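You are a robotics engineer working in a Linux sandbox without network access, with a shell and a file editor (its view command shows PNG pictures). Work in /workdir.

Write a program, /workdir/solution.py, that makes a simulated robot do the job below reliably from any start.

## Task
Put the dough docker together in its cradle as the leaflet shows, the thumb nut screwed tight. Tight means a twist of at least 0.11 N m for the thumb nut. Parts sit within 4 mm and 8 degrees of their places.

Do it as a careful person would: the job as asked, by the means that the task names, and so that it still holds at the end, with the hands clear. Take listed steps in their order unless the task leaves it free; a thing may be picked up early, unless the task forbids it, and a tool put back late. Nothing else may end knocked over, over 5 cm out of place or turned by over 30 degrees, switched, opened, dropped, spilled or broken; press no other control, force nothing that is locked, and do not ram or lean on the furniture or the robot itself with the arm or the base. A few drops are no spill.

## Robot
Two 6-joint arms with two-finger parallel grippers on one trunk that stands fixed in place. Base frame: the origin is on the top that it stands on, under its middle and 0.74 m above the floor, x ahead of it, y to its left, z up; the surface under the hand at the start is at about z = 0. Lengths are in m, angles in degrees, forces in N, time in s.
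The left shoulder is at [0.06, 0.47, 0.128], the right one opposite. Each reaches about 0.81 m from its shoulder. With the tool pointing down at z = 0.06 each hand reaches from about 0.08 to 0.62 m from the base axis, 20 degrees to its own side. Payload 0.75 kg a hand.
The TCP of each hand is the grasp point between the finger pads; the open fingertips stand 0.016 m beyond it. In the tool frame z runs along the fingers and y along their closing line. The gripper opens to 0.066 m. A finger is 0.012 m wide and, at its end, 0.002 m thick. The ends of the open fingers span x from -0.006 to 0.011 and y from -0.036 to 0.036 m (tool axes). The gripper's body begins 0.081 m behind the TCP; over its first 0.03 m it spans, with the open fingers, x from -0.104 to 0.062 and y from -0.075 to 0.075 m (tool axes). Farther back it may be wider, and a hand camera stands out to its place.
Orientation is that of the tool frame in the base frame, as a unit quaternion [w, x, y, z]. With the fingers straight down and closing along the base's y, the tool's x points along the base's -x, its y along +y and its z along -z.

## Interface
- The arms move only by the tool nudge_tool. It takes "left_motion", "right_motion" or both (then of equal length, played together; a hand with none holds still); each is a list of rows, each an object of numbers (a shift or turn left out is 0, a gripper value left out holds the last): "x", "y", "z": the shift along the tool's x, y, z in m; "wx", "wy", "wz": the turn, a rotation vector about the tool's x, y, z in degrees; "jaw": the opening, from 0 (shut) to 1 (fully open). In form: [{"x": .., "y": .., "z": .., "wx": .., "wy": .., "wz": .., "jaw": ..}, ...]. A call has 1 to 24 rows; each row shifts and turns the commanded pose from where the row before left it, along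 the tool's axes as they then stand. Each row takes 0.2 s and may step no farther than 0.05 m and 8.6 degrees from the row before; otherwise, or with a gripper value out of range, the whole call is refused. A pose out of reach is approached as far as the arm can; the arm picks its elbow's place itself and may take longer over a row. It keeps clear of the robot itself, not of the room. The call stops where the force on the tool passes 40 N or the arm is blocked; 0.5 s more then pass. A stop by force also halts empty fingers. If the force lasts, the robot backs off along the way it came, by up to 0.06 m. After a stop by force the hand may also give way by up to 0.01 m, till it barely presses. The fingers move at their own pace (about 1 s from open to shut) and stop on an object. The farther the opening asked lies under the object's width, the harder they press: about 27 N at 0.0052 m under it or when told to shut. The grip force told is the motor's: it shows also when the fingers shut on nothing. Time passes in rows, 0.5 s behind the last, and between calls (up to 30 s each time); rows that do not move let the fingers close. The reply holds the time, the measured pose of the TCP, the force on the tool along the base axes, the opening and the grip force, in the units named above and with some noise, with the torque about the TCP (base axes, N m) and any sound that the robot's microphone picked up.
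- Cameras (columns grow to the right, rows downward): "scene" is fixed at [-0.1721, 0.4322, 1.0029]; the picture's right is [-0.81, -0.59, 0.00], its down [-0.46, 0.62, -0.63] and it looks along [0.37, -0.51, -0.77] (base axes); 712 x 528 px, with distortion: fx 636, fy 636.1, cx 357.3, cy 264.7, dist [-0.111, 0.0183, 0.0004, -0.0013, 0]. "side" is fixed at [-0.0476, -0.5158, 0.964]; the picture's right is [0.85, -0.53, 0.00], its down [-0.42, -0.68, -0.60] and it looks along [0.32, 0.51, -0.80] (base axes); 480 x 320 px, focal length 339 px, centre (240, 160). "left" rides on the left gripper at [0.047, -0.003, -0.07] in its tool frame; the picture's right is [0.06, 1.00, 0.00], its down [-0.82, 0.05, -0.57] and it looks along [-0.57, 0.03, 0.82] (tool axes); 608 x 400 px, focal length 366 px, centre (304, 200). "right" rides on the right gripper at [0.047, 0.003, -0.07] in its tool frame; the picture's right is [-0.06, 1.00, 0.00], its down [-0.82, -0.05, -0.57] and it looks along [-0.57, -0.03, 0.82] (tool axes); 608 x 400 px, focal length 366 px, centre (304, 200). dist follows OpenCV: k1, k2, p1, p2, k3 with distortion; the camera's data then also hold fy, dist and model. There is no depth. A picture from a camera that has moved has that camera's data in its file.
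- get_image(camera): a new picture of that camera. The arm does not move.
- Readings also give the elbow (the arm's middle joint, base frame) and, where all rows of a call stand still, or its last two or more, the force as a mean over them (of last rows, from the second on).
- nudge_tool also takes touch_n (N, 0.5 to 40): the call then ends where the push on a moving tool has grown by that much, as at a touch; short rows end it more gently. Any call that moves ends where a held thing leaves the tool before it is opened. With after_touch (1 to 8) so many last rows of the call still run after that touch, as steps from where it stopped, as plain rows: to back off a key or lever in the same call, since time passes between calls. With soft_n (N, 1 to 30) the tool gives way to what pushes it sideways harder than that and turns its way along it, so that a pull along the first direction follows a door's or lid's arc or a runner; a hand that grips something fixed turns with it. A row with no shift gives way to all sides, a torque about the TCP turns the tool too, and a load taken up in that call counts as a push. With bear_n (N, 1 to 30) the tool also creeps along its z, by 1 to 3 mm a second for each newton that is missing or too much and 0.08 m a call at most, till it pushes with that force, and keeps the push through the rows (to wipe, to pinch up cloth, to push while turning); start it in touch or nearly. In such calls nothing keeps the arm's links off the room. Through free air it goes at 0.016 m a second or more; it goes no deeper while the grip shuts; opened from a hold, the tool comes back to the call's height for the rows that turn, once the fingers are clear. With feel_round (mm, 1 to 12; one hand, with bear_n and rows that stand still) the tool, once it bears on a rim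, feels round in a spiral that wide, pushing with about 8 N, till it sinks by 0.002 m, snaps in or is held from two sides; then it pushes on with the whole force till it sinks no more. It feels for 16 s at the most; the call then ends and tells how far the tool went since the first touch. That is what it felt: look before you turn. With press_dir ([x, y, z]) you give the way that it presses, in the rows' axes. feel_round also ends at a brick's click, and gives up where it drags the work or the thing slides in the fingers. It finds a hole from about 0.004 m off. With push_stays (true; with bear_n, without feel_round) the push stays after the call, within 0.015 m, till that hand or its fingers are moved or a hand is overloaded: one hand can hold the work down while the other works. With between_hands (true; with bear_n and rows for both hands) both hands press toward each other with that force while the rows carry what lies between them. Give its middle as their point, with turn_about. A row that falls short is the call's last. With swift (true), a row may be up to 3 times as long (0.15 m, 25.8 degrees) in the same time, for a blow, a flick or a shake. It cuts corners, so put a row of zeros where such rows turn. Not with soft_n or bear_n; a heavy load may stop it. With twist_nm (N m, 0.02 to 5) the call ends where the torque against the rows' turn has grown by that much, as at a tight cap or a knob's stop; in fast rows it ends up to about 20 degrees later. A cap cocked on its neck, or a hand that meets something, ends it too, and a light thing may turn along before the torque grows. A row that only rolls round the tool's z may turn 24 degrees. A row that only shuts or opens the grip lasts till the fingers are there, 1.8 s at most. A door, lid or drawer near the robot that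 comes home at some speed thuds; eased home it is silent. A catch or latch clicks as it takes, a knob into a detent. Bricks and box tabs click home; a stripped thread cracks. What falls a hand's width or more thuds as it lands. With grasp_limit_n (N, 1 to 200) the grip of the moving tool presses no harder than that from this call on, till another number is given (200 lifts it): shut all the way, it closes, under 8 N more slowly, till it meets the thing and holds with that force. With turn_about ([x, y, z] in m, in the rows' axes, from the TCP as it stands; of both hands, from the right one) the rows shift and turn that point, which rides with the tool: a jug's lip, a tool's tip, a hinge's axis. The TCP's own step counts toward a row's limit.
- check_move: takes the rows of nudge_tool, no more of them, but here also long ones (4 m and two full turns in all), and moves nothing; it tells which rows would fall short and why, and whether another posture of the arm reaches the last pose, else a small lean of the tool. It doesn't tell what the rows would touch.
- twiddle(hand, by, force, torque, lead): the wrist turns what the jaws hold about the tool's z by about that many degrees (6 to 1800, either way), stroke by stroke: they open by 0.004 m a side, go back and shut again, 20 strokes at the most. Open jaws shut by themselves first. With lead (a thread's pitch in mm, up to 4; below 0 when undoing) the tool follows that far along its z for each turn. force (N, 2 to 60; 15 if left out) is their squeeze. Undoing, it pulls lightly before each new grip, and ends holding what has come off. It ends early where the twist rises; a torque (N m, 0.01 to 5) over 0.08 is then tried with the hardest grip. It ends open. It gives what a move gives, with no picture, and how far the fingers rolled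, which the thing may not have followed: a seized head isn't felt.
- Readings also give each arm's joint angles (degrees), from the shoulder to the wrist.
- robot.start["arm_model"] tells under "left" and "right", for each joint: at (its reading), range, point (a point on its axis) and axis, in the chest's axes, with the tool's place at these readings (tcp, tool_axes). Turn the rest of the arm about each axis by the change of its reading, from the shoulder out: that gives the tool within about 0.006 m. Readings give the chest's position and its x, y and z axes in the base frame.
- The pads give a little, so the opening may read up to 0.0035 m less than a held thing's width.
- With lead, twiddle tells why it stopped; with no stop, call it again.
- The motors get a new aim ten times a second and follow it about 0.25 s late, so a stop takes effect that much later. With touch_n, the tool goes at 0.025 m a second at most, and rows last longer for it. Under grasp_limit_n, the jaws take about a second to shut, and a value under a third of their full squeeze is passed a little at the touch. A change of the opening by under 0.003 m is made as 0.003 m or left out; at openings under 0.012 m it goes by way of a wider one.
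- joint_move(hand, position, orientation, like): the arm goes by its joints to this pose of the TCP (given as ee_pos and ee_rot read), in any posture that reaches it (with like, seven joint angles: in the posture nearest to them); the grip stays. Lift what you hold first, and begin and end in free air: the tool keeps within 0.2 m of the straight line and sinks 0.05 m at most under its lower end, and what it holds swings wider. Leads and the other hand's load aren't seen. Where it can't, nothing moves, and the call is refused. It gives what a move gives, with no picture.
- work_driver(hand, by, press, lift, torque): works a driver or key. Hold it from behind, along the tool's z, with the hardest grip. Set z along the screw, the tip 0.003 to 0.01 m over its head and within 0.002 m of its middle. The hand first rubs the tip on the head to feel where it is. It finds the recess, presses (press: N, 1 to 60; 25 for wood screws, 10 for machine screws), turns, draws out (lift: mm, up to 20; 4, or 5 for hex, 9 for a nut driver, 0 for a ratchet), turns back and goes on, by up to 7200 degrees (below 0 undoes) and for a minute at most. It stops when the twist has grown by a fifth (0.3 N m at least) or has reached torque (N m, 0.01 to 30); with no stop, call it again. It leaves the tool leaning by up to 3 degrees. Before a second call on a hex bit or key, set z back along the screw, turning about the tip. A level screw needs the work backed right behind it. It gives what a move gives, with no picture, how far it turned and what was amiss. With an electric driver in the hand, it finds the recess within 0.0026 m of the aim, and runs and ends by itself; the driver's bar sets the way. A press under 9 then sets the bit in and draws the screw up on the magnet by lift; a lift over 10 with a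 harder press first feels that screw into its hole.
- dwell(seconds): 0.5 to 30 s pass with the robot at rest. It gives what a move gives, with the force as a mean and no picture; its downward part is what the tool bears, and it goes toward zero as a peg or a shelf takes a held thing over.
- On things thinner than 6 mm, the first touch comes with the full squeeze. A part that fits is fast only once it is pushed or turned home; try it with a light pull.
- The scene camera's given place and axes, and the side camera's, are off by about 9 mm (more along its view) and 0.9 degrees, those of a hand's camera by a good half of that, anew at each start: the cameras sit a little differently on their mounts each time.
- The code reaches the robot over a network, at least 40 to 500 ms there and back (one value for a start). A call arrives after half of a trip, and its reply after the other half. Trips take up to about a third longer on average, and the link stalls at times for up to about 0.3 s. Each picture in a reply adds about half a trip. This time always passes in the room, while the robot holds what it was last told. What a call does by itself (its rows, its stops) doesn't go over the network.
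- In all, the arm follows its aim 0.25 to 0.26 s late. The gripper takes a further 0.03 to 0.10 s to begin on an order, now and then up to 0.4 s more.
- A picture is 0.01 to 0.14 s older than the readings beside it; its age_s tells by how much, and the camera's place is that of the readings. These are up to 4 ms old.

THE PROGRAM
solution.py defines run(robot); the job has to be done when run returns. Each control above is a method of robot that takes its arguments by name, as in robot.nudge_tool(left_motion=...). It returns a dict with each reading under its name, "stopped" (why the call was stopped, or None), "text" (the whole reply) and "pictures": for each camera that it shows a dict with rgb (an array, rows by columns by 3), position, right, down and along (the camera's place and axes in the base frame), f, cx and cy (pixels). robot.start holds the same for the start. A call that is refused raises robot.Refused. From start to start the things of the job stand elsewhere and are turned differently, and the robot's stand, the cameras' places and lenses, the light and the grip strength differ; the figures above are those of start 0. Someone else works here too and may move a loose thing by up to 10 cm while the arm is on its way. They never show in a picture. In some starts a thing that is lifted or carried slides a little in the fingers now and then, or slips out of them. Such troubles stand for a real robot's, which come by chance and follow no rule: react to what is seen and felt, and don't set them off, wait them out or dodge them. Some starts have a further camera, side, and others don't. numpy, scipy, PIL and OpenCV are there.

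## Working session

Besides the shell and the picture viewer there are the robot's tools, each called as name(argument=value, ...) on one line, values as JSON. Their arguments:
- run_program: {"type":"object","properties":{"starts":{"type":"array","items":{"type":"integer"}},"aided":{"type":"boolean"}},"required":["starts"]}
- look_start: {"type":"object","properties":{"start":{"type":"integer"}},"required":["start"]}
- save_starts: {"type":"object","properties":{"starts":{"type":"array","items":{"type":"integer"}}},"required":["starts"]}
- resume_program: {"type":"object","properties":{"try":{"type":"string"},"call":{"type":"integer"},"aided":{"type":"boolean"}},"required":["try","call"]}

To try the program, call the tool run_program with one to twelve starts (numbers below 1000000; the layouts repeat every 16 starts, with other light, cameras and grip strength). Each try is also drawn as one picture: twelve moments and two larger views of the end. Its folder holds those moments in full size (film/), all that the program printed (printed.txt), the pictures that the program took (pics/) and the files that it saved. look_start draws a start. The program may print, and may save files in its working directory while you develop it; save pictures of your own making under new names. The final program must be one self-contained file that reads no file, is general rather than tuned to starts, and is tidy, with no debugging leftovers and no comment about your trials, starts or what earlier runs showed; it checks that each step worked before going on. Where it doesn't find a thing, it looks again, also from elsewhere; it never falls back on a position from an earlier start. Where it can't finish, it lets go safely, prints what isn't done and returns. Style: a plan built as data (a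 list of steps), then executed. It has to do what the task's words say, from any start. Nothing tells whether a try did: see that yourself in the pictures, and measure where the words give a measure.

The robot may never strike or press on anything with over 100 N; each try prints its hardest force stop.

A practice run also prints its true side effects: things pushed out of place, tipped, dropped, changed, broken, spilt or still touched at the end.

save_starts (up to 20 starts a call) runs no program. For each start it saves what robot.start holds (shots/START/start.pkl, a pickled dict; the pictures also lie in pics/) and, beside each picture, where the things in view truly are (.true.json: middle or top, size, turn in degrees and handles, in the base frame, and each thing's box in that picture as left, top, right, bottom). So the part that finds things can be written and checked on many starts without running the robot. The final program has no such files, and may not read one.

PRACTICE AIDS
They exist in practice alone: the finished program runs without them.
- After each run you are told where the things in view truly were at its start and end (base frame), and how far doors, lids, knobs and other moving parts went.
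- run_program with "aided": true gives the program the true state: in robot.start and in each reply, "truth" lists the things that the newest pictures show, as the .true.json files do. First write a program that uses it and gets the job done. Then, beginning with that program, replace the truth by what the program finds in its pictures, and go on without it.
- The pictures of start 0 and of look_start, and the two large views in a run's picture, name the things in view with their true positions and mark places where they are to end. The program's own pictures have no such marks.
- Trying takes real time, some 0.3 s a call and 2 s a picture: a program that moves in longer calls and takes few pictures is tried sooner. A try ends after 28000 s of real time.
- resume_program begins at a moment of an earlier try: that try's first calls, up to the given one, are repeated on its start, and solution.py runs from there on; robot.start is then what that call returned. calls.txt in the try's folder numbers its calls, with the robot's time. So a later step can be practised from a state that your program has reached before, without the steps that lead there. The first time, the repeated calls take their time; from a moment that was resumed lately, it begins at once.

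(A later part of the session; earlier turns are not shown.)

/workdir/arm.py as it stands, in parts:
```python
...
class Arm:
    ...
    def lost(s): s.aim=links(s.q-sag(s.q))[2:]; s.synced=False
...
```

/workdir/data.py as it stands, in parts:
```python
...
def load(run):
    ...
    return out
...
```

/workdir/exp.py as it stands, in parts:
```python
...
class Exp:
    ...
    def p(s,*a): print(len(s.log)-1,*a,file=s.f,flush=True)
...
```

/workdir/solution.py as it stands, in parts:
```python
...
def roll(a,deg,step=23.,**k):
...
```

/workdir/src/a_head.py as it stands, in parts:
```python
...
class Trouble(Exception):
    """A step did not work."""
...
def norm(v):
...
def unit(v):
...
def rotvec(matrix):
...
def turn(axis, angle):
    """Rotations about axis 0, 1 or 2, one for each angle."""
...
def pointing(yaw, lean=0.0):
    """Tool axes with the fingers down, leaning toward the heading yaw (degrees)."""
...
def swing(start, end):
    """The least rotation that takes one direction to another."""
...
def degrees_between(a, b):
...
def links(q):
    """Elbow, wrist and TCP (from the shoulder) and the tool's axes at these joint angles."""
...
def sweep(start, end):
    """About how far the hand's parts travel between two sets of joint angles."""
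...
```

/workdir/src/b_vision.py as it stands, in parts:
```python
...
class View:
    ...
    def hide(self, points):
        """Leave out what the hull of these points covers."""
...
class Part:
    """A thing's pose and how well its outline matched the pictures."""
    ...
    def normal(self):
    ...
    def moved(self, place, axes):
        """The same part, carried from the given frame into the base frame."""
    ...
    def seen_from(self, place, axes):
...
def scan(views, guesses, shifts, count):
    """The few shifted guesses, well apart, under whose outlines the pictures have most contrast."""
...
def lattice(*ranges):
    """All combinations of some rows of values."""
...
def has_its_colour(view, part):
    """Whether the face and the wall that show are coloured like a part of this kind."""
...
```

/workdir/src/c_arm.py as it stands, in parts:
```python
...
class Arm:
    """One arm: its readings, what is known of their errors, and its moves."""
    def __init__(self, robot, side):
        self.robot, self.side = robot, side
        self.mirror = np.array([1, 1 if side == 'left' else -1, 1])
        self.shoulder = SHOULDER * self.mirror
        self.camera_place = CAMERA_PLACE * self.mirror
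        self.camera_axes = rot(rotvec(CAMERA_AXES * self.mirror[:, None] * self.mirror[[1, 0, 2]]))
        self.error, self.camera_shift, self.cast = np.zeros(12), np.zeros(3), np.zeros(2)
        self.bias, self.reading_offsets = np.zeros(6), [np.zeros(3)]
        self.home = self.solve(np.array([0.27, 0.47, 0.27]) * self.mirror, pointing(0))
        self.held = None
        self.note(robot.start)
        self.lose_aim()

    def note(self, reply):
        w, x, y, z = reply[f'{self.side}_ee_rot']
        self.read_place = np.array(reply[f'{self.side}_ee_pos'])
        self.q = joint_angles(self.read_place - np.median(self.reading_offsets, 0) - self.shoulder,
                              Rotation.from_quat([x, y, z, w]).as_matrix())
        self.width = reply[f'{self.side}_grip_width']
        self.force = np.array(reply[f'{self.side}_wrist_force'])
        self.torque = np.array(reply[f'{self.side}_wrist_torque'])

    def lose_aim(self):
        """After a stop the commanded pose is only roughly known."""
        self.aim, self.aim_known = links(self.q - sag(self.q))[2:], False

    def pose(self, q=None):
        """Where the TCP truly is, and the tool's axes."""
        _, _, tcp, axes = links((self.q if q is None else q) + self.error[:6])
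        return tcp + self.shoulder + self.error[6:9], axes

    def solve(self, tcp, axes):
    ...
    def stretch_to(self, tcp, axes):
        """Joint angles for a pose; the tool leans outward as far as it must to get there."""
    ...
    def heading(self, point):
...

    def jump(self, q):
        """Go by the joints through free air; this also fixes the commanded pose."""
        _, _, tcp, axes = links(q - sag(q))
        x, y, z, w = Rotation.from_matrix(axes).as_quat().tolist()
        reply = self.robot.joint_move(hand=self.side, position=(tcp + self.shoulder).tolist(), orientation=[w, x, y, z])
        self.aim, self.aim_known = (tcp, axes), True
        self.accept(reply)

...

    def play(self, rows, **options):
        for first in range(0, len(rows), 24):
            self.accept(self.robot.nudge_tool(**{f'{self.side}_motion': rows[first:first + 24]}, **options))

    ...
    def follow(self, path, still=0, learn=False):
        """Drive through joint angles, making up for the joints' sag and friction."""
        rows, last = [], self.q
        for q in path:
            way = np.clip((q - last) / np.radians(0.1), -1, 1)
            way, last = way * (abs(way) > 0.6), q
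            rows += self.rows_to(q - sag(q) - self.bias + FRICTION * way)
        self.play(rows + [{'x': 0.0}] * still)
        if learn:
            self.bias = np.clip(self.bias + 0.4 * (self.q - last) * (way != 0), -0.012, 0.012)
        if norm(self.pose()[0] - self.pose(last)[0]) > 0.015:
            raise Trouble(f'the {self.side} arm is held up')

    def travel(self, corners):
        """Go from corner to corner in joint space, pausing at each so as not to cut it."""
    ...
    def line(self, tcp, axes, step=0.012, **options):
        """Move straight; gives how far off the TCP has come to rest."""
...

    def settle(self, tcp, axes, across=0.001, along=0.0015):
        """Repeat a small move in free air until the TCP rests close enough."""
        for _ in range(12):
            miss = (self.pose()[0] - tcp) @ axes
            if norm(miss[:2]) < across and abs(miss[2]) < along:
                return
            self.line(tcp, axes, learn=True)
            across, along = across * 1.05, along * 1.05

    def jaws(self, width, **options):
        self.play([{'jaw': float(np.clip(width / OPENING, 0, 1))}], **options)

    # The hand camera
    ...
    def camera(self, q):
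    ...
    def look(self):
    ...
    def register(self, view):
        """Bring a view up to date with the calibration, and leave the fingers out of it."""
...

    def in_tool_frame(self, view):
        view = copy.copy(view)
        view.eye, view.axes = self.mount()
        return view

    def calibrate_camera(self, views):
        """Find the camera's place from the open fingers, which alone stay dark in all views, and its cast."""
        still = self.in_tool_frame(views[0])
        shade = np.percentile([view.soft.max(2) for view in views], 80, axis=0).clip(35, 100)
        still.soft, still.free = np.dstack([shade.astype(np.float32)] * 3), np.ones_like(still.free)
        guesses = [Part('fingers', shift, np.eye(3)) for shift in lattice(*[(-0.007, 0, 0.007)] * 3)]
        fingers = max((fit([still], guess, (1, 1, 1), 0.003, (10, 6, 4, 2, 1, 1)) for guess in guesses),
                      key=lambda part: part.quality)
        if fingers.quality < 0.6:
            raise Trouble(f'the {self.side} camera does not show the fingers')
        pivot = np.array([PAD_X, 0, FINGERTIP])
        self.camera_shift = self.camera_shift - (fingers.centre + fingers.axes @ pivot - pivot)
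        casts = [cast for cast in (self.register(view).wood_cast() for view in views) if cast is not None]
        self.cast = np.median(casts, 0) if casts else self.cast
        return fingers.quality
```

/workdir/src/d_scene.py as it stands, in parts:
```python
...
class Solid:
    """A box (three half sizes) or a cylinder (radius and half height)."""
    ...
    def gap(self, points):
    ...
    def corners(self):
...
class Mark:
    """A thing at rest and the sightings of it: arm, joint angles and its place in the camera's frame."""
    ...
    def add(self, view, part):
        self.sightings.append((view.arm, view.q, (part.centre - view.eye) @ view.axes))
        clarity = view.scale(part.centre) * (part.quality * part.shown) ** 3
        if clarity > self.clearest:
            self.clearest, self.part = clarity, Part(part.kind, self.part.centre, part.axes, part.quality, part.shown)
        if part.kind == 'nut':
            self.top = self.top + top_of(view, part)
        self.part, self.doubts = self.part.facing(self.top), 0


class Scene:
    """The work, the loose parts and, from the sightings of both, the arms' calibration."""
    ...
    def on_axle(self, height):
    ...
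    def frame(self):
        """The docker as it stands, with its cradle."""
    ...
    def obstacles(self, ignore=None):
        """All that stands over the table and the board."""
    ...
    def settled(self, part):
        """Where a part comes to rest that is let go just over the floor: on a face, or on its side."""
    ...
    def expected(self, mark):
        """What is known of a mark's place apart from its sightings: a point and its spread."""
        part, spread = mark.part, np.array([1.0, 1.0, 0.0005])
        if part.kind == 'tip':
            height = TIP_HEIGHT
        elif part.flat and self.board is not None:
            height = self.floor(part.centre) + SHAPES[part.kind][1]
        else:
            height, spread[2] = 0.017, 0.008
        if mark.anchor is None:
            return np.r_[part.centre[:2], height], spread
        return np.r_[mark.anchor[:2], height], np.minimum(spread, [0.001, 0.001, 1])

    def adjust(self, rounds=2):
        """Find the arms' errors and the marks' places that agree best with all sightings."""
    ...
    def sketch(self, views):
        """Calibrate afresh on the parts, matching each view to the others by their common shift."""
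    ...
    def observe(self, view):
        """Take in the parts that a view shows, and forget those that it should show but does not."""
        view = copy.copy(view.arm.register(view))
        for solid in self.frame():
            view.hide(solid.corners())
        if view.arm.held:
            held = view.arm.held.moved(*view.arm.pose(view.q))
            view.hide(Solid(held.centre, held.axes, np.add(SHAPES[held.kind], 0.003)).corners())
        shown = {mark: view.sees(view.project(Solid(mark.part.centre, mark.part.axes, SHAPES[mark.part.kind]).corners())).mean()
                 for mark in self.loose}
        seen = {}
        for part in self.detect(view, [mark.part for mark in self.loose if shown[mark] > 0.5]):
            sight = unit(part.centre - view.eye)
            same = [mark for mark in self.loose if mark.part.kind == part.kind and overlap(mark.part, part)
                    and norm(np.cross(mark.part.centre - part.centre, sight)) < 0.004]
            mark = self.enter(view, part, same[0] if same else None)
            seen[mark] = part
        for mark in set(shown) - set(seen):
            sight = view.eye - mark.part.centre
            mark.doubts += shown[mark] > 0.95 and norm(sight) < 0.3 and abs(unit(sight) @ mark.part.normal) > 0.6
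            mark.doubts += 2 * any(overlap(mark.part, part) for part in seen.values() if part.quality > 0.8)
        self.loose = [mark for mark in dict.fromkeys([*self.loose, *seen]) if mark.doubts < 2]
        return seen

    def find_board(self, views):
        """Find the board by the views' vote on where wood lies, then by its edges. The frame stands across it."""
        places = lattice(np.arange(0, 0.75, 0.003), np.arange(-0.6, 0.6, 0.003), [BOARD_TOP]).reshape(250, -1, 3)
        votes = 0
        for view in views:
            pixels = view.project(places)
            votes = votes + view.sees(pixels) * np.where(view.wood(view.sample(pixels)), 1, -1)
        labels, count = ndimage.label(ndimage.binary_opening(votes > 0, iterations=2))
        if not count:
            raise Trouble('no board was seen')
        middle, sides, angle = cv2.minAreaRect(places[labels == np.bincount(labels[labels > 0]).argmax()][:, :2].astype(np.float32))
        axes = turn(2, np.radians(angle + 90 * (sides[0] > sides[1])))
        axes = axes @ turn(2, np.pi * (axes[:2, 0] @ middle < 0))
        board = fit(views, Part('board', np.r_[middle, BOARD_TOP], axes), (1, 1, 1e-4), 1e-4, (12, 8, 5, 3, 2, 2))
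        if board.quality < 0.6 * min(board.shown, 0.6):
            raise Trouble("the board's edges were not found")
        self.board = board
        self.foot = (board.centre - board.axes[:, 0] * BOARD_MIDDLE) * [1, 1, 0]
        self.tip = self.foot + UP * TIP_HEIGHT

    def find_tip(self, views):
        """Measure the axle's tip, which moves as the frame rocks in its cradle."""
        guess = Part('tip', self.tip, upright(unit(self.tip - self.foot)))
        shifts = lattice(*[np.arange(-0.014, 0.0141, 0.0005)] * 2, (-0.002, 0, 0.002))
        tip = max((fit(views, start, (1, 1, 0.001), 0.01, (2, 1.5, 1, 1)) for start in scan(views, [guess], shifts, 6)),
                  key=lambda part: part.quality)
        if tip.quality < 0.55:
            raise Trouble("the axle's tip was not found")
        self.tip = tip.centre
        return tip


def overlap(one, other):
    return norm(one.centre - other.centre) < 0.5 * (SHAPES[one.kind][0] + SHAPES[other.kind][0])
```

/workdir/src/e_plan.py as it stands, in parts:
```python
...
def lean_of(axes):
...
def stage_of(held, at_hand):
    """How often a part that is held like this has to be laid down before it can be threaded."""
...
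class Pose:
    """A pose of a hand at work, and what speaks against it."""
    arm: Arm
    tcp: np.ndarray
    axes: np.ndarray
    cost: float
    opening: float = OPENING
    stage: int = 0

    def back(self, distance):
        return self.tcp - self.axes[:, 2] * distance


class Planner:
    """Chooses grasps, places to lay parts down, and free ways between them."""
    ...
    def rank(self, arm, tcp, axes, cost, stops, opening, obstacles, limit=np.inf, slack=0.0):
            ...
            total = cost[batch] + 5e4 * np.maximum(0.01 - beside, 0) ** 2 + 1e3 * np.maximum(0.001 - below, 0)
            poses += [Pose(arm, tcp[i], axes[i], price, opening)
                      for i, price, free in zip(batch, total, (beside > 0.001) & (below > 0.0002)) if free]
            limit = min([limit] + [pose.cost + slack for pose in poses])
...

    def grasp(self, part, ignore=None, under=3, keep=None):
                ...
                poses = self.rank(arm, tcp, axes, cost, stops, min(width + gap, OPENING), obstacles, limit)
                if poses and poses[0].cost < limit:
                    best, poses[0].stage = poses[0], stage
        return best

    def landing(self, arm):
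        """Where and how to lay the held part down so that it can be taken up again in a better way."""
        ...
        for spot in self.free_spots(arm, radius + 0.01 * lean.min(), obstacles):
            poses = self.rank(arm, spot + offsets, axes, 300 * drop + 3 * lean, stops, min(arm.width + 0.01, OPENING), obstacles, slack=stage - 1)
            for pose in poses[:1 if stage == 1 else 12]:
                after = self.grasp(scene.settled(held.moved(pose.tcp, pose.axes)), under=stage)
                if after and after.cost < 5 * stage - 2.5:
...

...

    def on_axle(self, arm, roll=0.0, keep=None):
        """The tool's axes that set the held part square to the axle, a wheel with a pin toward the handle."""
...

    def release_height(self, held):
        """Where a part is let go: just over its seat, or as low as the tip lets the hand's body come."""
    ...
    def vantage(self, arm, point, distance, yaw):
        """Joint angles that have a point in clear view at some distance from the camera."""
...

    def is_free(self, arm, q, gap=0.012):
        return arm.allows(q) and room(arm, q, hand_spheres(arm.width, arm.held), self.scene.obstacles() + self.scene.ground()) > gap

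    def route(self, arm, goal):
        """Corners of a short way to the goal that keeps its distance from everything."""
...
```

```bash
cd /workdir && python - <<'EOF'
s=open('src/c_arm.py').read()
s=s.replace('''        self.held = None
        self.note(robot.start)
        self.lose_aim()
''','''        self.aim = self.held = None
        self.note(robot.start)
''')
s=s.replace('''        self.width = reply[f'{self.side}_grip_width']
''','''        self.joints, self.width = list(reply[f'{self.side}_joint angles']), reply[f'{self.side}_grip_width']
''')
a=s.index('    def lose_aim'); b=s.index('    def pose(')
s=s[:a]+s[b:]
a=s.index('    def jump'); b=s.index('    def play(')
s=s[:a]+'''    def take_aim(self):
        """Command the pose that the arm has, since the last command is not known at the start or after a stop."""
        tcp, axes = links(self.q - sag(self.q))[2:]
        x, y, z, w = Rotation.from_matrix(axes).as_quat().tolist()
        self.note(self.robot.joint_move(hand=self.side, position=(tcp + self.shoulder).tolist(),
                                        orientation=[w, x, y, z], like=self.joints))
        self.aim = tcp, axes

    def accept(self, reply):
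        self.note(reply)
        if reply['stopped']:
            self.aim = None
            raise Trouble(f"the {self.side} arm stopped: {reply['stopped']}")

'''+s[b:]
s=s.replace('''        rows, last = [], self.q
''','''        if self.aim is None:
            self.take_aim()
        rows, last = [], self.q
''')
s=s.replace('''    def jaws(self, width, **options):
        self.play([{'jaw': float(np.clip(width / OPENING, 0, 1))}], **options)
''','''    def roll(self, angle, step=23, sink=0.0, **options):
        """Turn the tool about its own axis, in degrees, and sink along it meanwhile."""
        if self.aim is None:
            self.take_aim()
        count, (tcp, axes) = int(abs(angle) / step) + 1, self.aim
        self.aim = tcp + axes[:, 2] * sink, axes @ turn(2, np.radians(angle))
        self.play([{'wz': angle / count}] * count + [{'z': sink}] * bool(sink), **options)

    def jaws(self, width, **options):
        self.play([{'jaw': float(np.clip(width / OPENING, 0, 1))}], **options)

    def holds(self, width):
        """Whether the shut fingers are as far apart as a thing is wide."""
        return -0.0045 < self.width - width < 0.002

    def release(self, opening):
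        """Open the fingers; gives where the part was."""
        part, self.held = self.held.moved(*self.pose()), None
        self.jaws(opening)
        return part
''')
s=s.replace('''        self.cast = np.median(casts, 0) if casts else self.cast
        return fingers.quality
''','''        self.cast = np.median(casts, 0) if casts else self.cast

    def measure_held(self, view):
        """Find the held part in the fingers, where it may have slid or turned."""
        views, held = [self.in_tool_frame(view)], self.held
        spread = (1, 0.0005, 0.002)
        found = fit(views, held, spread)
        if found.quality < 0.75:
            guesses = [Part(held.kind, held.centre, turn(1, np.radians(tilt)) @ held.axes @ turn(2, np.radians(spin)))
                       for tilt in (0, 12, -12, 25, -25, 40, -40) for spin in (range(0, 30, 6) if held.kind == 'wheel' else [0])]
            shifts = lattice(np.arange(-0.01, 0.0101, 0.001), [0], np.arange(-0.008, 0.0081, 0.002))
            slid = max((fit(views, start, spread, 0.2) for start in scan(views, guesses, shifts, 12)), key=lambda part: part.quality)
            found = slid if slid.quality > found.quality + 0.08 else found
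        if found.quality < 0.5:
            raise Trouble(f'the {held.kind} does not show in the fingers')
        self.held = found
''')
s=s.replace('''    def in_tool_frame(self, view):''','''    def clear_of_held(self, view):
        """The view without what the held part covers."""
        view = copy.copy(self.register(view))
        if self.held:
            held = self.held.moved(*self.pose(view.q))
            view.hide(Solid(held.centre, held.axes, np.add(SHAPES[held.kind], 0.002)).corners())
        return view

    def in_tool_frame(self, view):''')
open('src/c_arm.py','w').write(s)

s=open('src/d_scene.py').read()
s=s.replace('''        view = copy.copy(view.arm.register(view))
        for solid in self.frame():
            view.hide(solid.corners())
        if view.arm.held:
            held = view.arm.held.moved(*view.arm.pose(view.q))
            view.hide(Solid(held.centre, held.axes, np.add(SHAPES[held.kind], 0.003)).corners())
''','''        view = view.arm.clear_of_held(view)
        for solid in self.frame():
            view.hide(solid.corners())
''')
s=s.replace('''        if part.kind == 'tip':
            height = TIP_HEIGHT
        elif part.flat and self.board is not None:
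''','''        if part.flat and self.board is not None:
''')
s=s.replace('''            self.clearest, self.part = clarity, Part(part.kind, self.part.centre, part.axes, part.quality, part.shown)
''','''            axes = swing(part.normal, UP * np.sign(part.normal[2])) @ part.axes if part.flat else part.axes
            self.clearest, self.part = clarity, Part(part.kind, self.part.centre, axes, part.quality, part.shown)
''')
s=s.replace("shifts = lattice(*[np.arange(-0.014, 0.0141, 0.0005)] * 2, (-0.002, 0, 0.002))","shifts = lattice(*[np.arange(-0.015, 0.0151, 0.0006)] * 2, np.arange(-0.004, 0.0041, 0.002))")
s=s.replace('''

def overlap(one, other):''','''
    def on_stack(self, view, kind, height):
        """The part of a kind that a view shows on the axle at about this height, or None."""
        guesses = [Part(kind, self.on_axle(height), self.board.axes @ turn(2, np.radians(spin)))
                   for spin in (range(0, 30, 5) if kind == 'wheel' else [0])]
        shifts = lattice(*[np.arange(-1, 1.01, 0.1) * (0.003 + 0.05 * height)] * 2, [0])
        parts = [fit([view], start, (1, 1, 0.002)) for start in scan([view], guesses, shifts, 4)]
        parts = [part for part in parts if part.quality > 0.5 and abs(part.centre[2] - height) < 0.005 and has_its_colour(view, part)]
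        return max(parts, key=lambda part: part.quality, default=None)


def overlap(one, other):''')
open('src/d_scene.py','w').write(s)
s=open('src/e_plan.py').read()
s=s.replace('''min(arm.width + 0.01, OPENING), obstacles, slack=stage - 1)
''','''min(arm.width + 0.01, OPENING),
                              obstacles, 3 * lean.min() + 1.4 * stage, stage - 1)
''')
s=s.replace("poses += [Pose(arm, tcp[i], axes[i], price, opening)\n                      for i, price, free in zip(batch, total, (beside > 0.001) & (below > 0.0002)) if free]",
"poses += [Pose(arm, tcp[i], axes[i], price, opening)\n                      for i, price, free in zip(batch, total, (beside > 0.001) & (below > 0.0002)) if free and price < limit]")
s=s.replace('''                if poses and poses[0].cost < limit:
''','''                if poses:
''')
s=s.replace("def on_axle(self, arm, roll=0.0, keep=None):","def on_axle(self, arm, roll):")
open('src/e_plan.py','w').write(s)
EOF
cat > src/f_job.py <<'EOF'
# ---------------------------------------------------------------- the job

class Job:
    """The skills that the steps of the plan call on."""

    def __init__(self, robot):
        self.arms = [Arm(robot, side) for side in ('left', 'right')]
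        self.scene = Scene(self.arms)
        self.planner = Planner(self.scene)
        self.lost_at = self.nut = None
        self.surveys = 0

    def go(self, arm, q):
        """Take an arm to these joint angles, and the other one out of its way first."""
        for other in self.arms:
            if other is not arm and sweep(other.q, other.home) > 0.03:
                other.travel(self.planner.route(other, other.home))
        arm.travel(self.planner.route(arm, q))

    def glance(self, arm):
        """Take a picture and bring the scene up to date; gives the view and the parts in it."""
        view = arm.look()
        seen = self.scene.observe(view)
        self.scene.adjust(1)
        return arm.register(view), seen

    # Finding

    def survey(self):
        """Look the table over with both hands: this calibrates them and finds the board and the parts."""
        scene, views, shift = self.scene, [], 0.015 * (self.surveys % 3) * (-1) ** self.surveys
        self.surveys += 1
        for arm in self.arms:
            arm.travel([arm.home])
        for arm in self.arms:
            arm.jaws(OPENING)
            for x, y, yaw, lean in SURVEY:
                place = np.array([x + shift, shift - y, SURVEY_HEIGHT]) * arm.mirror
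                arm.travel([arm.stretch_to(place, pointing(-yaw * arm.mirror[1], lean))])
                views.append(arm.look())
            arm.travel([arm.home])
            arm.calibrate_camera(views[-len(SURVEY):])
        scene.sketch(views)
        scene.find_board(views)
        scene.marks, scene.loose = [], []
        for view in views:
            scene.observe(view)
        scene.adjust(4)
        scene.find_board(views)
        for mark in scene.marks:
            mark.anchor = mark.part.centre

    def choose(self, kind):
        """A part of a kind that can be grasped: well seen ones first, and those that the stack will crowd."""
        marks = [mark for mark in self.scene.loose if mark.part.kind == kind]
        marks.sort(key=lambda mark: (mark.part.quality < 0.75, norm(mark.part.centre - self.scene.foot)))
        return next((mark for mark in marks if self.planner.grasp(mark.part, mark)), None)

    def search(self, kind):
        """Look for a part from place after place, beginning where one was last lost."""
        scene = self.scene
        start = scene.foot if self.lost_at is None else self.lost_at * [1, 1, 0]
        points = lattice(np.arange(0.04, 0.6, 0.1), np.arange(-0.6, 0.61, 0.12), [0]) + start % [0.1, 0.12, 1] - [0.04, 0.06, 0]
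        points = sorted(filter(scene.may_hold_parts, points), key=lambda point: norm(point - start))
        for yaws, point in itertools.product(((0, 60, -60), (90, -90, 140)), points):
            arms = sorted(self.arms, key=lambda arm: norm(point - arm.shoulder))
            for arm, distance, yaw in itertools.product(arms, (0.22, 0.3), yaws):
                q = self.planner.vantage(arm, point, distance, yaw)
                if self.planner.is_free(arm, q) and self.planner.in_sight(arm, q, point):
                    arm.jaws(OPENING)
                    self.go(arm, q)
                    self.glance(arm)
                    break
            mark = self.choose(kind)
            if mark:
                return mark
        raise Trouble(f'no {kind} that can be grasped was found')

    # Picking up and laying down

    def sight(self, arm, mark, grasp):
        """Look at a part again and plan its grasp anew; gives the grasp and where the part shows from here."""
        view, seen = self.glance(arm)
        if mark not in seen:
            self.lost_at = mark.part.centre
            self.scene.loose = [other for other in self.scene.loose if other is not mark]
            raise Trouble(f'the {mark.part.kind} is not where it was')
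        part = fit([view], mark.part, (1, 1, 0.001))
        part = Part(part.kind, part.centre, mark.part.axes, part.quality)
        grasp = self.planner.grasp(part, mark, keep=grasp)
        if grasp is None:
            raise Trouble(f'the {part.kind} cannot be grasped')
        return grasp, part

    def pick(self, mark):
        """Close in on a part, looking at it on the way, and lift it; gives the arm that holds it."""
        grasp, back = self.planner.grasp(mark.part, mark), STANDOFF
        if grasp is None:
            raise Trouble(f'the {mark.part.kind} cannot be grasped')
        for _ in range(6):
            arm, last = grasp.arm, grasp
            if abs(arm.width - grasp.opening) > 0.002:
                arm.jaws(grasp.opening)
            if back == STANDOFF:
                self.go(arm, arm.solve(grasp.back(STANDOFF), grasp.axes))
            else:
                arm.line(grasp.back(NEAR), grasp.axes, still=1)
            grasp, part = self.sight(arm, mark, last)
            same = grasp.arm is arm and norm(rotvec(grasp.axes.T @ last.axes)) < 0.3 and norm(grasp.tcp - last.tcp) < 0.008
            if same and back == NEAR:
                break
            back = NEAR if same else STANDOFF
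        else:
            raise Trouble(f'the {mark.part.kind} does not look the same twice')
        self.scene.loose.remove(mark)
        self.lost_at = part.centre
        self.take(arm, grasp, part)
        return arm

    def take(self, arm, grasp, part):
        if abs(arm.width - grasp.opening) > 0.002:
            arm.jaws(grasp.opening)
        arm.settle(grasp.back(0.014), grasp.axes)
        if arm.line(grasp.tcp, grasp.axes, 0.005) @ grasp.axes[:, 2] < -0.004:
            raise Trouble(f'the fingers do not get down round the {part.kind}')
        arm.settle(grasp.tcp, grasp.axes, 0.0015, 0.001, 3)
        arm.jaws(0)
        if not arm.holds(grasp.width):
            arm.jaws(grasp.opening)
            raise Trouble(f'the fingers did not close on the {part.kind}')
        arm.held = part.seen_from(*arm.pose())
        arm.held.centre[1] = 0
        arm.line(grasp.tcp + UP * LIFT, grasp.axes, still=1)
        arm.measure_held(arm.look())

    def lay_down(self, arm):
        """Put the held part on a free spot, after a look at both; gives its mark."""
        for _ in range(4):
            pose, held = self.planner.landing(arm), arm.held
            self.go(arm, arm.solve(pose.back(STANDOFF), pose.axes))
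            arm.measure_held(self.glance(arm)[0])
            spot = held.moved(pose.tcp, pose.axes).centre
            free = min(solid.gap(spot) for solid in self.scene.obstacles()) > SHAPES[held.kind][0] + 0.01
            if free and degrees_between(held.normal, arm.held.normal) < 8:
                break
        else:
            raise Trouble(f'the {held.kind} cannot be laid down')
        tcp = spot - pose.axes @ arm.held.centre
        arm.line(tcp + UP * 0.008, pose.axes)
        arm.line(tcp, pose.axes, 0.004, learn=True)
        mark = Mark(self.scene.settled(arm.release(pose.opening)))
        self.scene.marks.append(mark)
        self.scene.loose.append(mark)
        self.lost_at = spot
        arm.line(pose.back(STANDOFF), pose.axes, still=1)
        seen = self.glance(arm)[1]
        return min((other for other in seen if other.part.kind == held.kind and norm(other.part.centre - spot) < 0.03),
                   key=lambda other: norm(other.part.centre - spot), default=mark)

    def fetch(self, kind):
        """Get a part of a kind squarely into the threading hand, laying it down in between if need be."""
        arm, mark = next((arm for arm in self.arms if arm.held), None), None
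        for _ in range(5):
            if arm is None:
                arm = self.pick(mark or self.choose(kind) or self.search(kind))
            if not stage_of(arm.held, arm is self.planner.threader):
                return arm
            arm, mark = None, self.lay_down(arm)
        raise Trouble(f'the {kind} does not come to lie squarely in the hand')

    # Threading

    def line_up(self, arm, roll=0.0):
        """Measure the tip from both sides, and hold the part just over it."""
        scene, views = self.scene, []
        axes = self.planner.on_axle(arm, roll).axes
        for side in sorted((-1, 1), key=lambda side: -side * (scene.tip - arm.pose()[0]) @ axes[:, 1]):
            self.go(arm, arm.solve(scene.tip - axes @ [0.022, side * 0.04, 0.03], axes))
            views.append(arm.look())
        arm.measure_held(views[-1])
        scene.find_tip([arm.clear_of_held(view) for view in views])
        for _ in range(3):
            if stage_of(arm.held, True):
                raise Trouble(f'the {arm.held.kind} has turned in the fingers')
            pose, held = self.planner.on_axle(arm, arm.q[5]), arm.held
            arm.line(pose.back(0.006), pose.axes)
            arm.settle(pose.tcp, pose.axes, 0.0007)
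            arm.measure_held(arm.look())
            if norm(arm.held.centre - held.centre) < 0.0008 and degrees_between(held.normal, arm.held.normal) < 4:
                return pose
        raise Trouble(f'the {held.kind} keeps sliding in the fingers')

    def lower(self, arm, pose, depths, step):
        """Lower the part from over the tip by stages; it must follow freely."""
        axle = unit(self.scene.tip - self.scene.foot)
        for depth in depths:
            if arm.line(pose.tcp - axle * (HOVER + depth), pose.axes, step) @ axle > 0.004:
                raise Trouble(f'the {arm.held.kind} does not go down the axle')

    def rise(self, arm, pose):
        """Go back up along the axle until the fingers are clear of the tip."""
        arm.line(pose.tcp + unit(self.scene.tip - self.scene.foot) * 0.012, pose.axes)

    def inspect(self, arm, kind, height):
        """Look, from several sides if need be, for a part on the axle at a height."""
        arm.jaws(OPENING)
        for yaw in (0, 45, -45):
            axes = pointing(arm.heading(self.scene.tip) + yaw)
            self.go(arm, arm.solve(self.scene.tip - axes @ [-0.04, 0, 0.04], axes))
            part = self.scene.on_stack(arm.look(), kind, height)
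            if part:
                return part
        self.lost_at = self.scene.foot
        raise Trouble(f'the {kind} does not show in its place on the axle')

    def thread(self, kind):
        scene, half = self.scene, SHAPES[kind][1]
        arm = self.fetch(kind)
        pose = self.line_up(arm)
        deepest = TIP_HEIGHT + half - self.planner.release_height(arm.held)
        try:
            self.lower(arm, pose, (0.002, 0.007, 0.012), 0.003)
            self.lower(arm, pose, np.linspace(0.012, deepest, int(deepest / 0.03) + 2)[1:], 0.006)
            arm.release(pose.opening)
        except Trouble:
            if arm.width > arm.held_width - 0.004:
                raise
            arm.release(pose.opening)
        finally:
            self.rise(arm, pose)
        self.inspect(arm, kind, scene.stack_top + half)
        scene.stack.append(kind)

    # Ending

    def recover(self):
        """After trouble: forget a part that has left the fingers, and draw empty hands back."""
        for arm in self.arms:
            if arm.held and arm.width < 0.005:
                self.lost_at, arm.held = arm.pose()[0], None
            tcp, axes = arm.pose()
            if tcp[2] < 0.06:
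                arm.line(tcp - axes[:, 2] * 0.03, axes)

    def clear(self):
        for arm in self.arms:
            self.go(arm, arm.home)
EOF
python - <<'EOF'
s=open('/workdir/src/f_job.py').read()
s=s.replace("arm.width > arm.held_width - 0.004","arm.held is None or arm.holds(2 * SHAPES[kind][0])")
open('/workdir/src/f_job.py','w').write(s)
s=open('/workdir/src/c_arm.py').read()
s=s.replace('''across=0.001, along=0.0015):''','''across=0.001, along=0.0015, tries=12):''').replace("for _ in range(12):\n            miss","for _ in range(tries):\n            miss")
open('/workdir/src/c_arm.py','w').write(s)
s=open('/workdir/src/e_plan.py').read()
s=s.replace('''    opening: float = OPENING
    stage: int = 0
''','''    opening: float
    width: float = 0.0
''').replace("best, poses[0].stage = poses[0], stage","best, poses[0].width = poses[0], width")
s=s.replace('''    def is_free(''','''    def in_sight(self, arm, q, point):
        ray = np.linspace(point + UP * 0.03, arm.camera(q)[0], 40)
        return all(solid.gap(ray).min() > 0.005 for solid in self.scene.frame())

    def is_free(''')
open('/workdir/src/e_plan.py','w').write(s)
s=open('/workdir/src/d_scene.py').read()
s=s.replace('''        The frame stands across it."""
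''','''XX''')
s=s.replace('''        places = lattice(np.arange(0, 0.75, 0.003)''','''        views = [view.arm.register(view) for view in views]
        places = lattice(np.arange(0, 0.75, 0.003)''')
open('/workdir/src/d_scene.py','w').write(s)
EOF
cat > src/g_run.py <<'EOF'
# ---------------------------------------------------------------- the plan

@dataclass
class Step:
    name: str
    skill: object
    arguments: tuple = ()
    tries: int = 8


def make_plan():
    plan = [Step('find the frame and the parts', Job.survey, tries=3)]
    plan += [Step(f'thread part {place}, a {kind}', Job.thread, (kind,)) for place, kind in enumerate(STACK, 1)]
    return plan + [Step('take the hands away', Job.clear)]


def perform(job, step, refused):
    """Try a step until it has worked; gives what was wrong if it has not."""
    trouble = None
    for _ in range(step.tries):
        try:
            if trouble:
                job.recover()
            return step.skill(job, *step.arguments)
        except (Trouble, refused) as error:
            trouble = str(error)
            print(f'{step.name}: {trouble}')
    return trouble


def run(robot):
    job, plan = Job(robot), make_plan()
    for index, step in enumerate(plan):
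        if perform(job, step, robot.Refused):
            print('Not done:', '; '.join(step.name for step in plan[index:]))
            return
    print('The dough docker is assembled.')
EOF
python - <<'EOF'
import pickle
L=pickle.load(open('/workdir/runs/009_start1/log.pkl','rb'))
for n,k,r in L[:6]:
    print(n,[x for x in r.keys()], {c:[x for x in p.keys()] for c,p in r.get('pictures',{}).items()})
EOF
ls runs/009_start1 runs/009_start1/pics | head -30; head -8 runs/009_start1/calls.txt | cut -c1-200; df -h /workdir | tail -1
```

```text
start ['stopped', 'text', 't', 'left_ee_pos', 'left_ee_rot', 'left_wrist_force', 'left_wrist_torque', 'left_grip_width', 'left_gripper_force', 'left_joint angles', 'left_elbow', 'right_ee_pos', 'right_ee_rot', 'right_wrist_force', 'right_wrist_torque', 'right_grip_width', 'right_gripper_force', 'right_joint angles', 'right_elbow', 'chest position', 'chest axes', 'truth', 'pictures', 'arm_model'] {'scene': ['position', 'right', 'down', 'along', 'f', 'cx', 'cy', 'fy', 'dist', 'model', 'age_s', 'rgb'], 'right': ['position', 'right', 'down', 'along', 'f', 'cx', 'cy', 'age_s', 'rgb'], 'left': ['position', 'right', 'down', 'along', 'f', 'cx', 'cy', 'age_s', 'rgb'], 'side': ['position', 'right', 'down', 'along', 'f', 'cx', 'cy', 'age_s', 'rgb']}
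joint_move ['stopped', 'text', 't', 'left_ee_pos', 'left_ee_rot', 'left_wrist_force', 'left_wrist_torque', 'left_grip_width', 'left_gripper_force', 'left_joint angles', 'left_elbow', 'right_ee_pos', 'right_ee_rot', 'right_wrist_force', 'right_wrist_torque', 'right_grip_width', 'right_gripper_force', 'right_joint angles', 'right_elbow', 'chest position', 'chest axes', 'truth', 'pictures'] {}
joint_move ['stopped', 'text', 't', 'left_ee_pos', 'left_ee_rot', 'left_wrist_force', 'left_wrist_torque', 'left_grip_width', 'left_gripper_force', 'left_joint angles', 'left_elbow', 'right_ee_pos', 'right_ee_rot', 'right_wrist_force', 'right_wrist_torque', 'right_grip_width', 'right_gripper_force', 'right_joint angles', 'right_elbow', 'chest position', 'chest axes', 'truth', 'pictures'] {}
nudge_tool ['stopped', 'text', 't', 'left_ee_pos', 'left_ee_rot', 'left_wrist_force', 'left_wrist_torque', 'left_grip_width', 'left_gripper_force', 'left_joint angles', 'left_elbow', 'right_ee_pos', 'right_ee_rot', 'right_wrist_force', 'right_wrist_torque', 'right_grip_width', 'right_gripper_force', 'right_joint angles', 'right_elbow', "right joints allow a turn about the tool's z of", 'chest position', 'chest axes', 'truth', 'pictures'] {}
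nudge_tool ['stopped', 'text', 't', 'left_ee_pos', 'left_ee_rot', 'left_wrist_force', 'left_wrist_torque', 'left_grip_width', 'left_gripper_force', 'left_joint angles', 'left_elbow', 'right_ee_pos', 'right_ee_rot', 'right_wrist_force', 'right_wrist_torque', 'right_grip_width', 'right_gripper_force', 'right_joint angles', 'right_elbow', "right joints allow a turn about the tool's z of", 'chest position', 'chest axes', 'truth', 'pictures'] {}
get_image ['stopped', 'text', 'taken', 'truth', 'pictures'] {'right': ['position', 'right', 'down', 'along', 'f', 'cx', 'cy', 'age_s', 'rgb']}
runs/009_start1:
calls.txt
film
film.png
log.pkl
log.txt
pics
printed.txt
solution.py

runs/009_start1/pics:
000_left.json
000_left.png
000_right.json
000_right.png
000_scene.json
000_scene.png
000_side.json
000_side.png
006_right.json
006_right.png
008_right.json
008_right.png
033_right.json
033_right.png
038_right.json
038_right.png
049_right.json
049_right.png
054_right.json
1 2.0 s joint_move
2 4.0 s joint_move
3 6.7 s nudge_tool
4 8.5 s nudge_tool
5 8.7 s get_image
6 10.2 s nudge_tool
7 10.4 s get_image
8 12.1 s nudge_tool
/dev/vda        252G  2.0G   80G   3% /
```

```bash
cd /workdir && cat > build.py <<'EOF'
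"""build.py [dev [extra.py]] -> solution.py"""
import glob,sys
text='\n\n\n'.join(open(f).read().strip('\n') for f in sorted(glob.glob('/workdir/src/[a-y]_*.py')))+'\n'
if len(sys.argv)>1:
    text+='\n\n'+open('/workdir/devlog.py').read()
    for f in sys.argv[2:]: text+='\n\n'+open(f).read()
open('/workdir/solution.py','w').write(text); compile(text,'solution.py','exec'); print(text.count('\n'),'lines')
EOF
cat > devlog.py <<'EOF'
# ---- development only
import pickle as _pk, time as _time, traceback as _tb
_KIND={'pin wheel':'wheel','wheel spacer':'spacer','end bush':'bush','thumb nut':'nut'}
class _Rec:
    def __init__(s,robot):
        s.robot,s.start,s.Refused=robot,robot.start,robot.Refused; s.log=[('start',{},s.strip(robot.start))]; s.truth=robot.start.get('truth'); s.t=0
    def strip(s,r): return {**r,'pictures':{c:{k:v for k,v in p.items() if k!='rgb'} for c,p in r.get('pictures',{}).items()}}
    def __getattr__(s,name):
        def call(**k):
            try: r=getattr(s.robot,name)(**k)
            except s.Refused as e:
                s.log.append((name,k,{'refused':str(e)})); _p('REFUSED',name,e); raise
            s.log.append((name,k,s.strip(r))); s.t=r.get('t',s.t)
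            if r.get('pictures'): s.truth=r.get('truth')
            if r['stopped']: _p('STOPPED',r['stopped'])
            for l in r['text'].split('\n'):
                if 'sound' in l or 'hear' in l: _p('SOUND',l)
            return r
        return call
_R=None; _F=None
def _f(x):
    if isinstance(x,np.ndarray): return '['+' '.join('%.1f'%v for v in x.ravel())+']'
    return '%.3f'%x if isinstance(x,float) else str(x)
def _p(*a): print('%4d %5.0fs'%(len(_R.log)-1,_R.t),*map(_f,a),file=_F,flush=True)
def _near(kind,c):
    T=[t for t in _R.truth or [] if _KIND.get(t['name'])==kind]
    if not T: return ''
    t=min(T,key=lambda t:norm(t['centre']-c)); return 'err%s tilt %s yaw %s'%(_f((c-t['centre'])*1e3),t['tilt'],t['yaw'])
def _frame(): return [(t['centre'],t['tilt']) for t in _R.truth or [] if t['name']=='docker frame']
def _wrap(cls,name,after=None,before=None):
    f=getattr(cls,name)
    def g(s,*a,**k):
        if before: before(s,*a,**k)
        r=f(s,*a,**k)
        if after: after(s,r,*a,**k)
        return r
    setattr(cls,name,g)
def _tilt(n): return np.degrees(n[:2]*np.sign(n[2]))
def _hooks():
    _wrap(Job,'survey',lambda s,r:(_p('survey foot',s.scene.foot*1e3,'yaw',np.degrees(s.scene.board.axes[1,0]),'q',s.scene.board.quality,_frame()),[_p(a.side,np.degrees(a.error[:6]),a.error[6:9]*1e3,np.degrees(a.error[9:]),a.camera_shift*1e3) for a in s.arms],
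        _p('loose',' '.join('%s(%.0f,%.0f)%.2f'%(m.part.kind[0],*m.part.centre[:2]*1e3,m.part.quality) for m in s.scene.loose))))
    _wrap(Job,'thread',before=lambda s,kind:_p('=== THREAD',len(s.scene.stack)+1,kind))
    _wrap(Job,'search',before=lambda s,kind:_p('SEARCH',kind))
    _wrap(Job,'recover',before=lambda s:_p('RECOVER',_frame()))
    _wrap(Job,'sight',lambda s,r,arm,*a:_p('sight',arm.side,r[1].centre*1e3,'q',r[1].quality,_tilt(r[1].normal),_near(r[1].kind,r[1].centre),'cost',r[0].cost,'lean %.0f'%lean_of(r[0].axes)))
    _wrap(Job,'lay_down',lambda s,r,arm:_p('laid',r.part.centre*1e3,len(r.sightings)))
    _wrap(Arm,'measure_held',lambda s,r,v:_p('held',s.held.centre*1e3,_tilt(s.held.normal),'q',s.held.quality,'w',s.width*1e3))
    _wrap(Arm,'settle',lambda s,r,tcp,axes,*a,**k:_p('settle',(s.pose()[0]-tcp)@axes*1e3,len(_R.log)-s._n),lambda s,*a,**k:setattr(s,'_n',len(_R.log)))
    _wrap(Scene,'find_tip',lambda s,r,v:_p('tip',r.centre*1e3,'q',r.quality,'off',(r.centre-s.foot)[:2]*1e3,_frame()))
    _wrap(Scene,'on_stack',lambda s,r,v,kind,h:_p('on_stack',r and _f(r.centre*1e3),r and r.quality,r and '%.0f'%((np.degrees(np.arctan2(r.axes[1,0],r.axes[0,0]))+15)%30-15),r and _near(kind,r.centre),_frame()))
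    _wrap(Arm,'line',lambda s,r,*a,**k:_p('  line',r*1e3,'F',s.force) if _tb.extract_stack()[-3].name in('lower','take','lay_down','start_nut') else None)
    f=Trouble.__init__
    Trouble.__init__=lambda s,*a:(Exception.__init__(s,*a),_p('TROUBLE',*a))[0]
_run=run
def run(robot):
    global _R,_F
    _F=_F or open('log.txt','w'); _R=_Rec(robot); _hooks(); t=_time.process_time()
    try: _run(_R)
    except Exception: _p(_tb.format_exc()); print(_tb.format_exc()[-600:])
    finally:
        _p('END cpu %.0f s'%(_time.process_time()-t),'pictures',sum(n=='get_image' for n,_,_ in _R.log))
        if not getattr(robot,'replay',False): _pk.dump(_R.log,open('log.pkl','wb'))
EOF
cat > replay.py <<'EOF'
"""replay a recorded run through its own solution.py (or another file)"""
import pickle,sys,io,cv2,numpy as np
class Done(BaseException): pass
class Replay:
    replay=True
    class Refused(Exception): pass
    def __init__(s,run,until=10**9):
        s.run,s.until=run,until; s.L=pickle.load(open(run+'/log.pkl','rb')); s.i=0; s.start=s.L[0][2]
    def picture(s,i):
        r=s.L[i][2]; return {**r,'pictures':{c:{**p,'rgb':cv2.imread('%s/pics/%03d_%s.png'%(s.run,i+1,c))[...,::-1]} for c,p in r['pictures'].items()}}
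    def __getattr__(s,name):
        def call(**k):
            if s.i+1>min(s.until,len(s.L)-1): raise Done
            s.i+=1; n,_,r=s.L[s.i]
            assert n==name,(s.i,n,name)
            if 'refused' in r: raise s.Refused(r['refused'])
            return s.picture(s.i)
        return call
def state(run,until,source=None,quiet=True):
    """the namespace and the Job as they were just before call until+1"""
    G={'__name__':'sol'}; import types; mod=types.ModuleType('sol'); sys.modules['sol']=mod; G=mod.__dict__
    exec(compile(open(source or run+'/solution.py').read(),'solution.py','exec'),G)
    G['_F']=io.StringIO() if quiet else sys.stdout; jobs=[]; init=G['Job'].__init__
    G['Job'].__init__=lambda s,r:(init(s,r),jobs.append(s))[0]
    views={}; look=G['Arm'].look; rb=Replay(run,until)
    def lk(s):
        v=look(s); views[rb.i]=v; return v
    G['Arm'].look=lk
    try: G['run'](rb)
    except Done: pass
    return G,jobs[0],views
EOF
cat > x_nut.py <<'EOF'
def _nut(s):
    scene=s.scene
    arm=s.fetch('nut'); pose=s.line_up(arm,-2.6); axle=unit(scene.tip-scene.foot)
    def st(tag): _p(tag,'roll %.1f'%np.degrees(arm.q[5]),(arm.pose()[0]-pose.tcp+axle*HOVER)*1e3,'F',arm.force,'T',arm.torque[2],arm.width*1e3,_R.log[-1][2][arm.side+'_gripper_force'])
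    def truth():
        arm.look(); _p([(t['centre'],t['yaw'],t['tilt']) for t in _R.truth if 'nut' in t['name'] or 'frame' in t['name']])
    for d in (0.001,0.004,0.007):
        arm.line(pose.tcp-axle*(HOVER+d),pose.axes,0.003); st(d)
    truth()
    for i in range(9):
        for j in range(3):
            arm.roll(100); st('turn')
        truth()
        arm.jaws(0.036); st('open'); arm.roll(-300); st('back')
        arm.settle(pose.tcp-axle*(HOVER+0.004+0.001*min(i,7)),pose.axes); st('down')
        arm.jaws(0,grasp_limit_n=6); st('shut')
    arm.take_aim(); st('aim')
    for f in (6,9,12,16,20,27):
        arm.jaws(0.036); arm.jaws(0,grasp_limit_n=f); st('shut %d'%f)
        for j in range(6):
            arm.roll(3,1.1); arm.play([{'x':0.0}]*4); st('slow')
        truth()
    arm.jaws(0.036); st('open'); truth()
def make_plan(): return [Step('survey',Job.survey,tries=2),Step('nut',_nut,tries=3)]
EOF
python build.py dev x_nut.py
```

```text
1573 lines
```

run_program(starts=[0,1], aided=true)

```text
start 0: the program ran to its end; ended at 167 s after 74 calls; force stops 0; side effects: none; picture: runs/010_start0/film.png
truly, at the start (base frame, m): end bush middle [0.136, -0.032, 0.005], turned 54.0 degrees; pin wheel middle [0.156, 0.085, 0.017], turned 90.0 degrees; wheel spacer middle [0.132, -0.276, 0.005], turned -88.0 degrees; pin wheel middle [0.305, 0.065, 0.019], turned -69.0 degrees; wheel spacer middle [0.229, -0.062, 0.019], turned -172.0 degrees; pin wheel middle [0.444, 0.086, 0.019], turned -80.0 degrees; wheel spacer middle [0.216, -0.236, 0.019], turned -42.0 degrees; pin wheel middle [0.191, -0.341, 0.019], turned -128.0 degrees; wheel spacer middle [0.381, -0.294, 0.019], turned -92.0 degrees; pin wheel middle [0.318,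 -0.349, 0.019], turned -60.0 degrees; wheel spacer middle [0.438, -0.006, 0.019], turned -124.0 degrees; pin wheel middle [0.449, -0.327, 0.019], turned 86.0 degrees; end bush middle [0.365, -0.023, 0.019], turned 29.0 degrees; thumb nut middle [0.397, -0.214, 0.023], turned -86.0 degrees; docker frame middle [0.331, -0.14, 0.095], turned -90.0 degrees; napkin middle [0.311, -0.608, 0.02], its own corners [[0.301, -0.514, 0.0], [0.172, -0.622, 0.023], [0.398, -0.751, 0.0], [0.419, -0.629, 0.005]], 40% lying open
truly, at the end (base frame, m): end bush middle [0.136, -0.032, 0.005], turned 54.0 degrees; pin wheel middle [0.156, 0.085, 0.017], turned 90.0 degrees; wheel spacer middle [0.132, -0.276, 0.005], turned -88.0 degrees; pin wheel middle [0.305, 0.065, 0.019], turned -69.0 degrees; wheel spacer middle [0.229, -0.062, 0.019], turned -172.0 degrees; pin wheel middle [0.444, 0.086, 0.019], turned -80.0 degrees; wheel spacer middle [0.216, -0.236, 0.019], turned -42.0 degrees; pin wheel middle [0.191, -0.341, 0.019], turned -128.0 degrees; wheel spacer middle [0.381, -0.294, 0.019], turned -92.0 degrees; pin wheel middle [0.318, -0.349, 0.019], turned -60.0 degrees; wheel spacer middle [0.438, -0.006, 0.019], turned -124.0 degrees; pin wheel middle [0.449, -0.327, 0.019], turned 86.0 degrees; end bush middle [0.365, -0.023, 0.019], turned 29.0 degrees; thumb nut middle [0.397, -0.214, 0.023], turned -86.0 degrees; napkin middle [0.311, -0.608, 0.02], its own corners [[0.301, -0.514, 0.0], [0.172, -0.622, 0.023], [0.398, -0.751, 0.0], [0.419, -0.629, 0.005]], 40% lying open; docker frame middle [0.331, -0.14, 0.095], turned -90.0 degrees
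survey: the right camera does not show the fingers
survey: the right camera does not show the fingers
Not done: survey; nut

start 1: the program ran to its end; ended at 516 s after 244 calls; force stops 0; side effects: none; picture: runs/010_start1/film.png
truly, at the start (base frame, m): end bush middle [0.212, 0.028, 0.019], turned 64.0 degrees; pin wheel middle [0.232, 0.219, 0.019], turned -107.0 degrees; wheel spacer middle [0.254, 0.12, 0.019], turned 39.0 degrees; pin wheel middle [0.355, 0.165, 0.019], turned -69.0 degrees; wheel spacer middle [0.463, -0.34, 0.005], turned -79.0 degrees; pin wheel middle [0.448, 0.153, 0.019], turned 46.0 degrees; wheel spacer middle [0.309, 0.239, 0.019], turned 123.0 degrees; pin wheel middle [0.23, -0.324, 0.018], turned 6.0 degrees; wheel spacer middle [0.485, -0.09, 0.019], turned 22.0 degrees; pin wheel middle [0.355, -0.245, 0.019], turned -27.0 degrees; wheel spacer middle [0.361, 0.034, 0.019], turned 96.0 degrees; pin wheel middle [0.478, -0.231, 0.019], turned -85.0 degrees; end bush middle [0.455, -0.169, 0.019], turned -153.0 degrees; thumb nut middle [0.377, -0.143, 0.023], turned 118.0 degrees; docker frame middle [0.381, -0.04, 0.095], turned -90.0 degrees; docker board middle [0.355, -0.04, 0.054], turned -90.0 degrees
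truly, at the end (base frame, m): end bush middle [0.211, 0.027, 0.019], turned 64.0 degrees; pin wheel middle [0.231, 0.218, 0.019], turned -107.0 degrees; wheel spacer middle [0.253, 0.119, 0.019], turned 39.0 degrees; pin wheel middle [0.354, 0.165, 0.019], turned -69.0 degrees; wheel spacer middle [0.463, -0.34, 0.005], turned -79.0 degrees; pin wheel middle [0.447, 0.153, 0.019], turned 46.0 degrees; wheel spacer middle [0.308, 0.238, 0.019], turned 123.0 degrees; pin wheel middle [0.23, -0.325, 0.017], turned 6.0 degrees; wheel spacer middle [0.485, -0.09, 0.019], turned 22.0 degrees; pin wheel middle [0.355, -0.246, 0.019], turned -27.0 degrees; wheel spacer middle [0.36, 0.034, 0.019], turned 97.0 degrees; pin wheel middle [0.478, -0.231, 0.019], turned -85.0 degrees; end bush middle [0.455, -0.169, 0.019], turned -153.0 degrees; thumb nut middle [0.286, -0.048, 0.173], turned -72.0 degrees; napkin middle [0.361, -0.508, 0.02], its own corners [[0.351, -0.415, 0.0], [0.222, -0.522, 0.023], [0.447, -0.651, 0.0], [0.469, -0.529, 0.005]], 40% lying open
nut: the right arm stopped: stopped in row 5 (right hand): the held thing left the tool; the commanded pose is now the measured one
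nut: the nut does not show in the fingers
nut: the right arm is held up
Not done: nut
```

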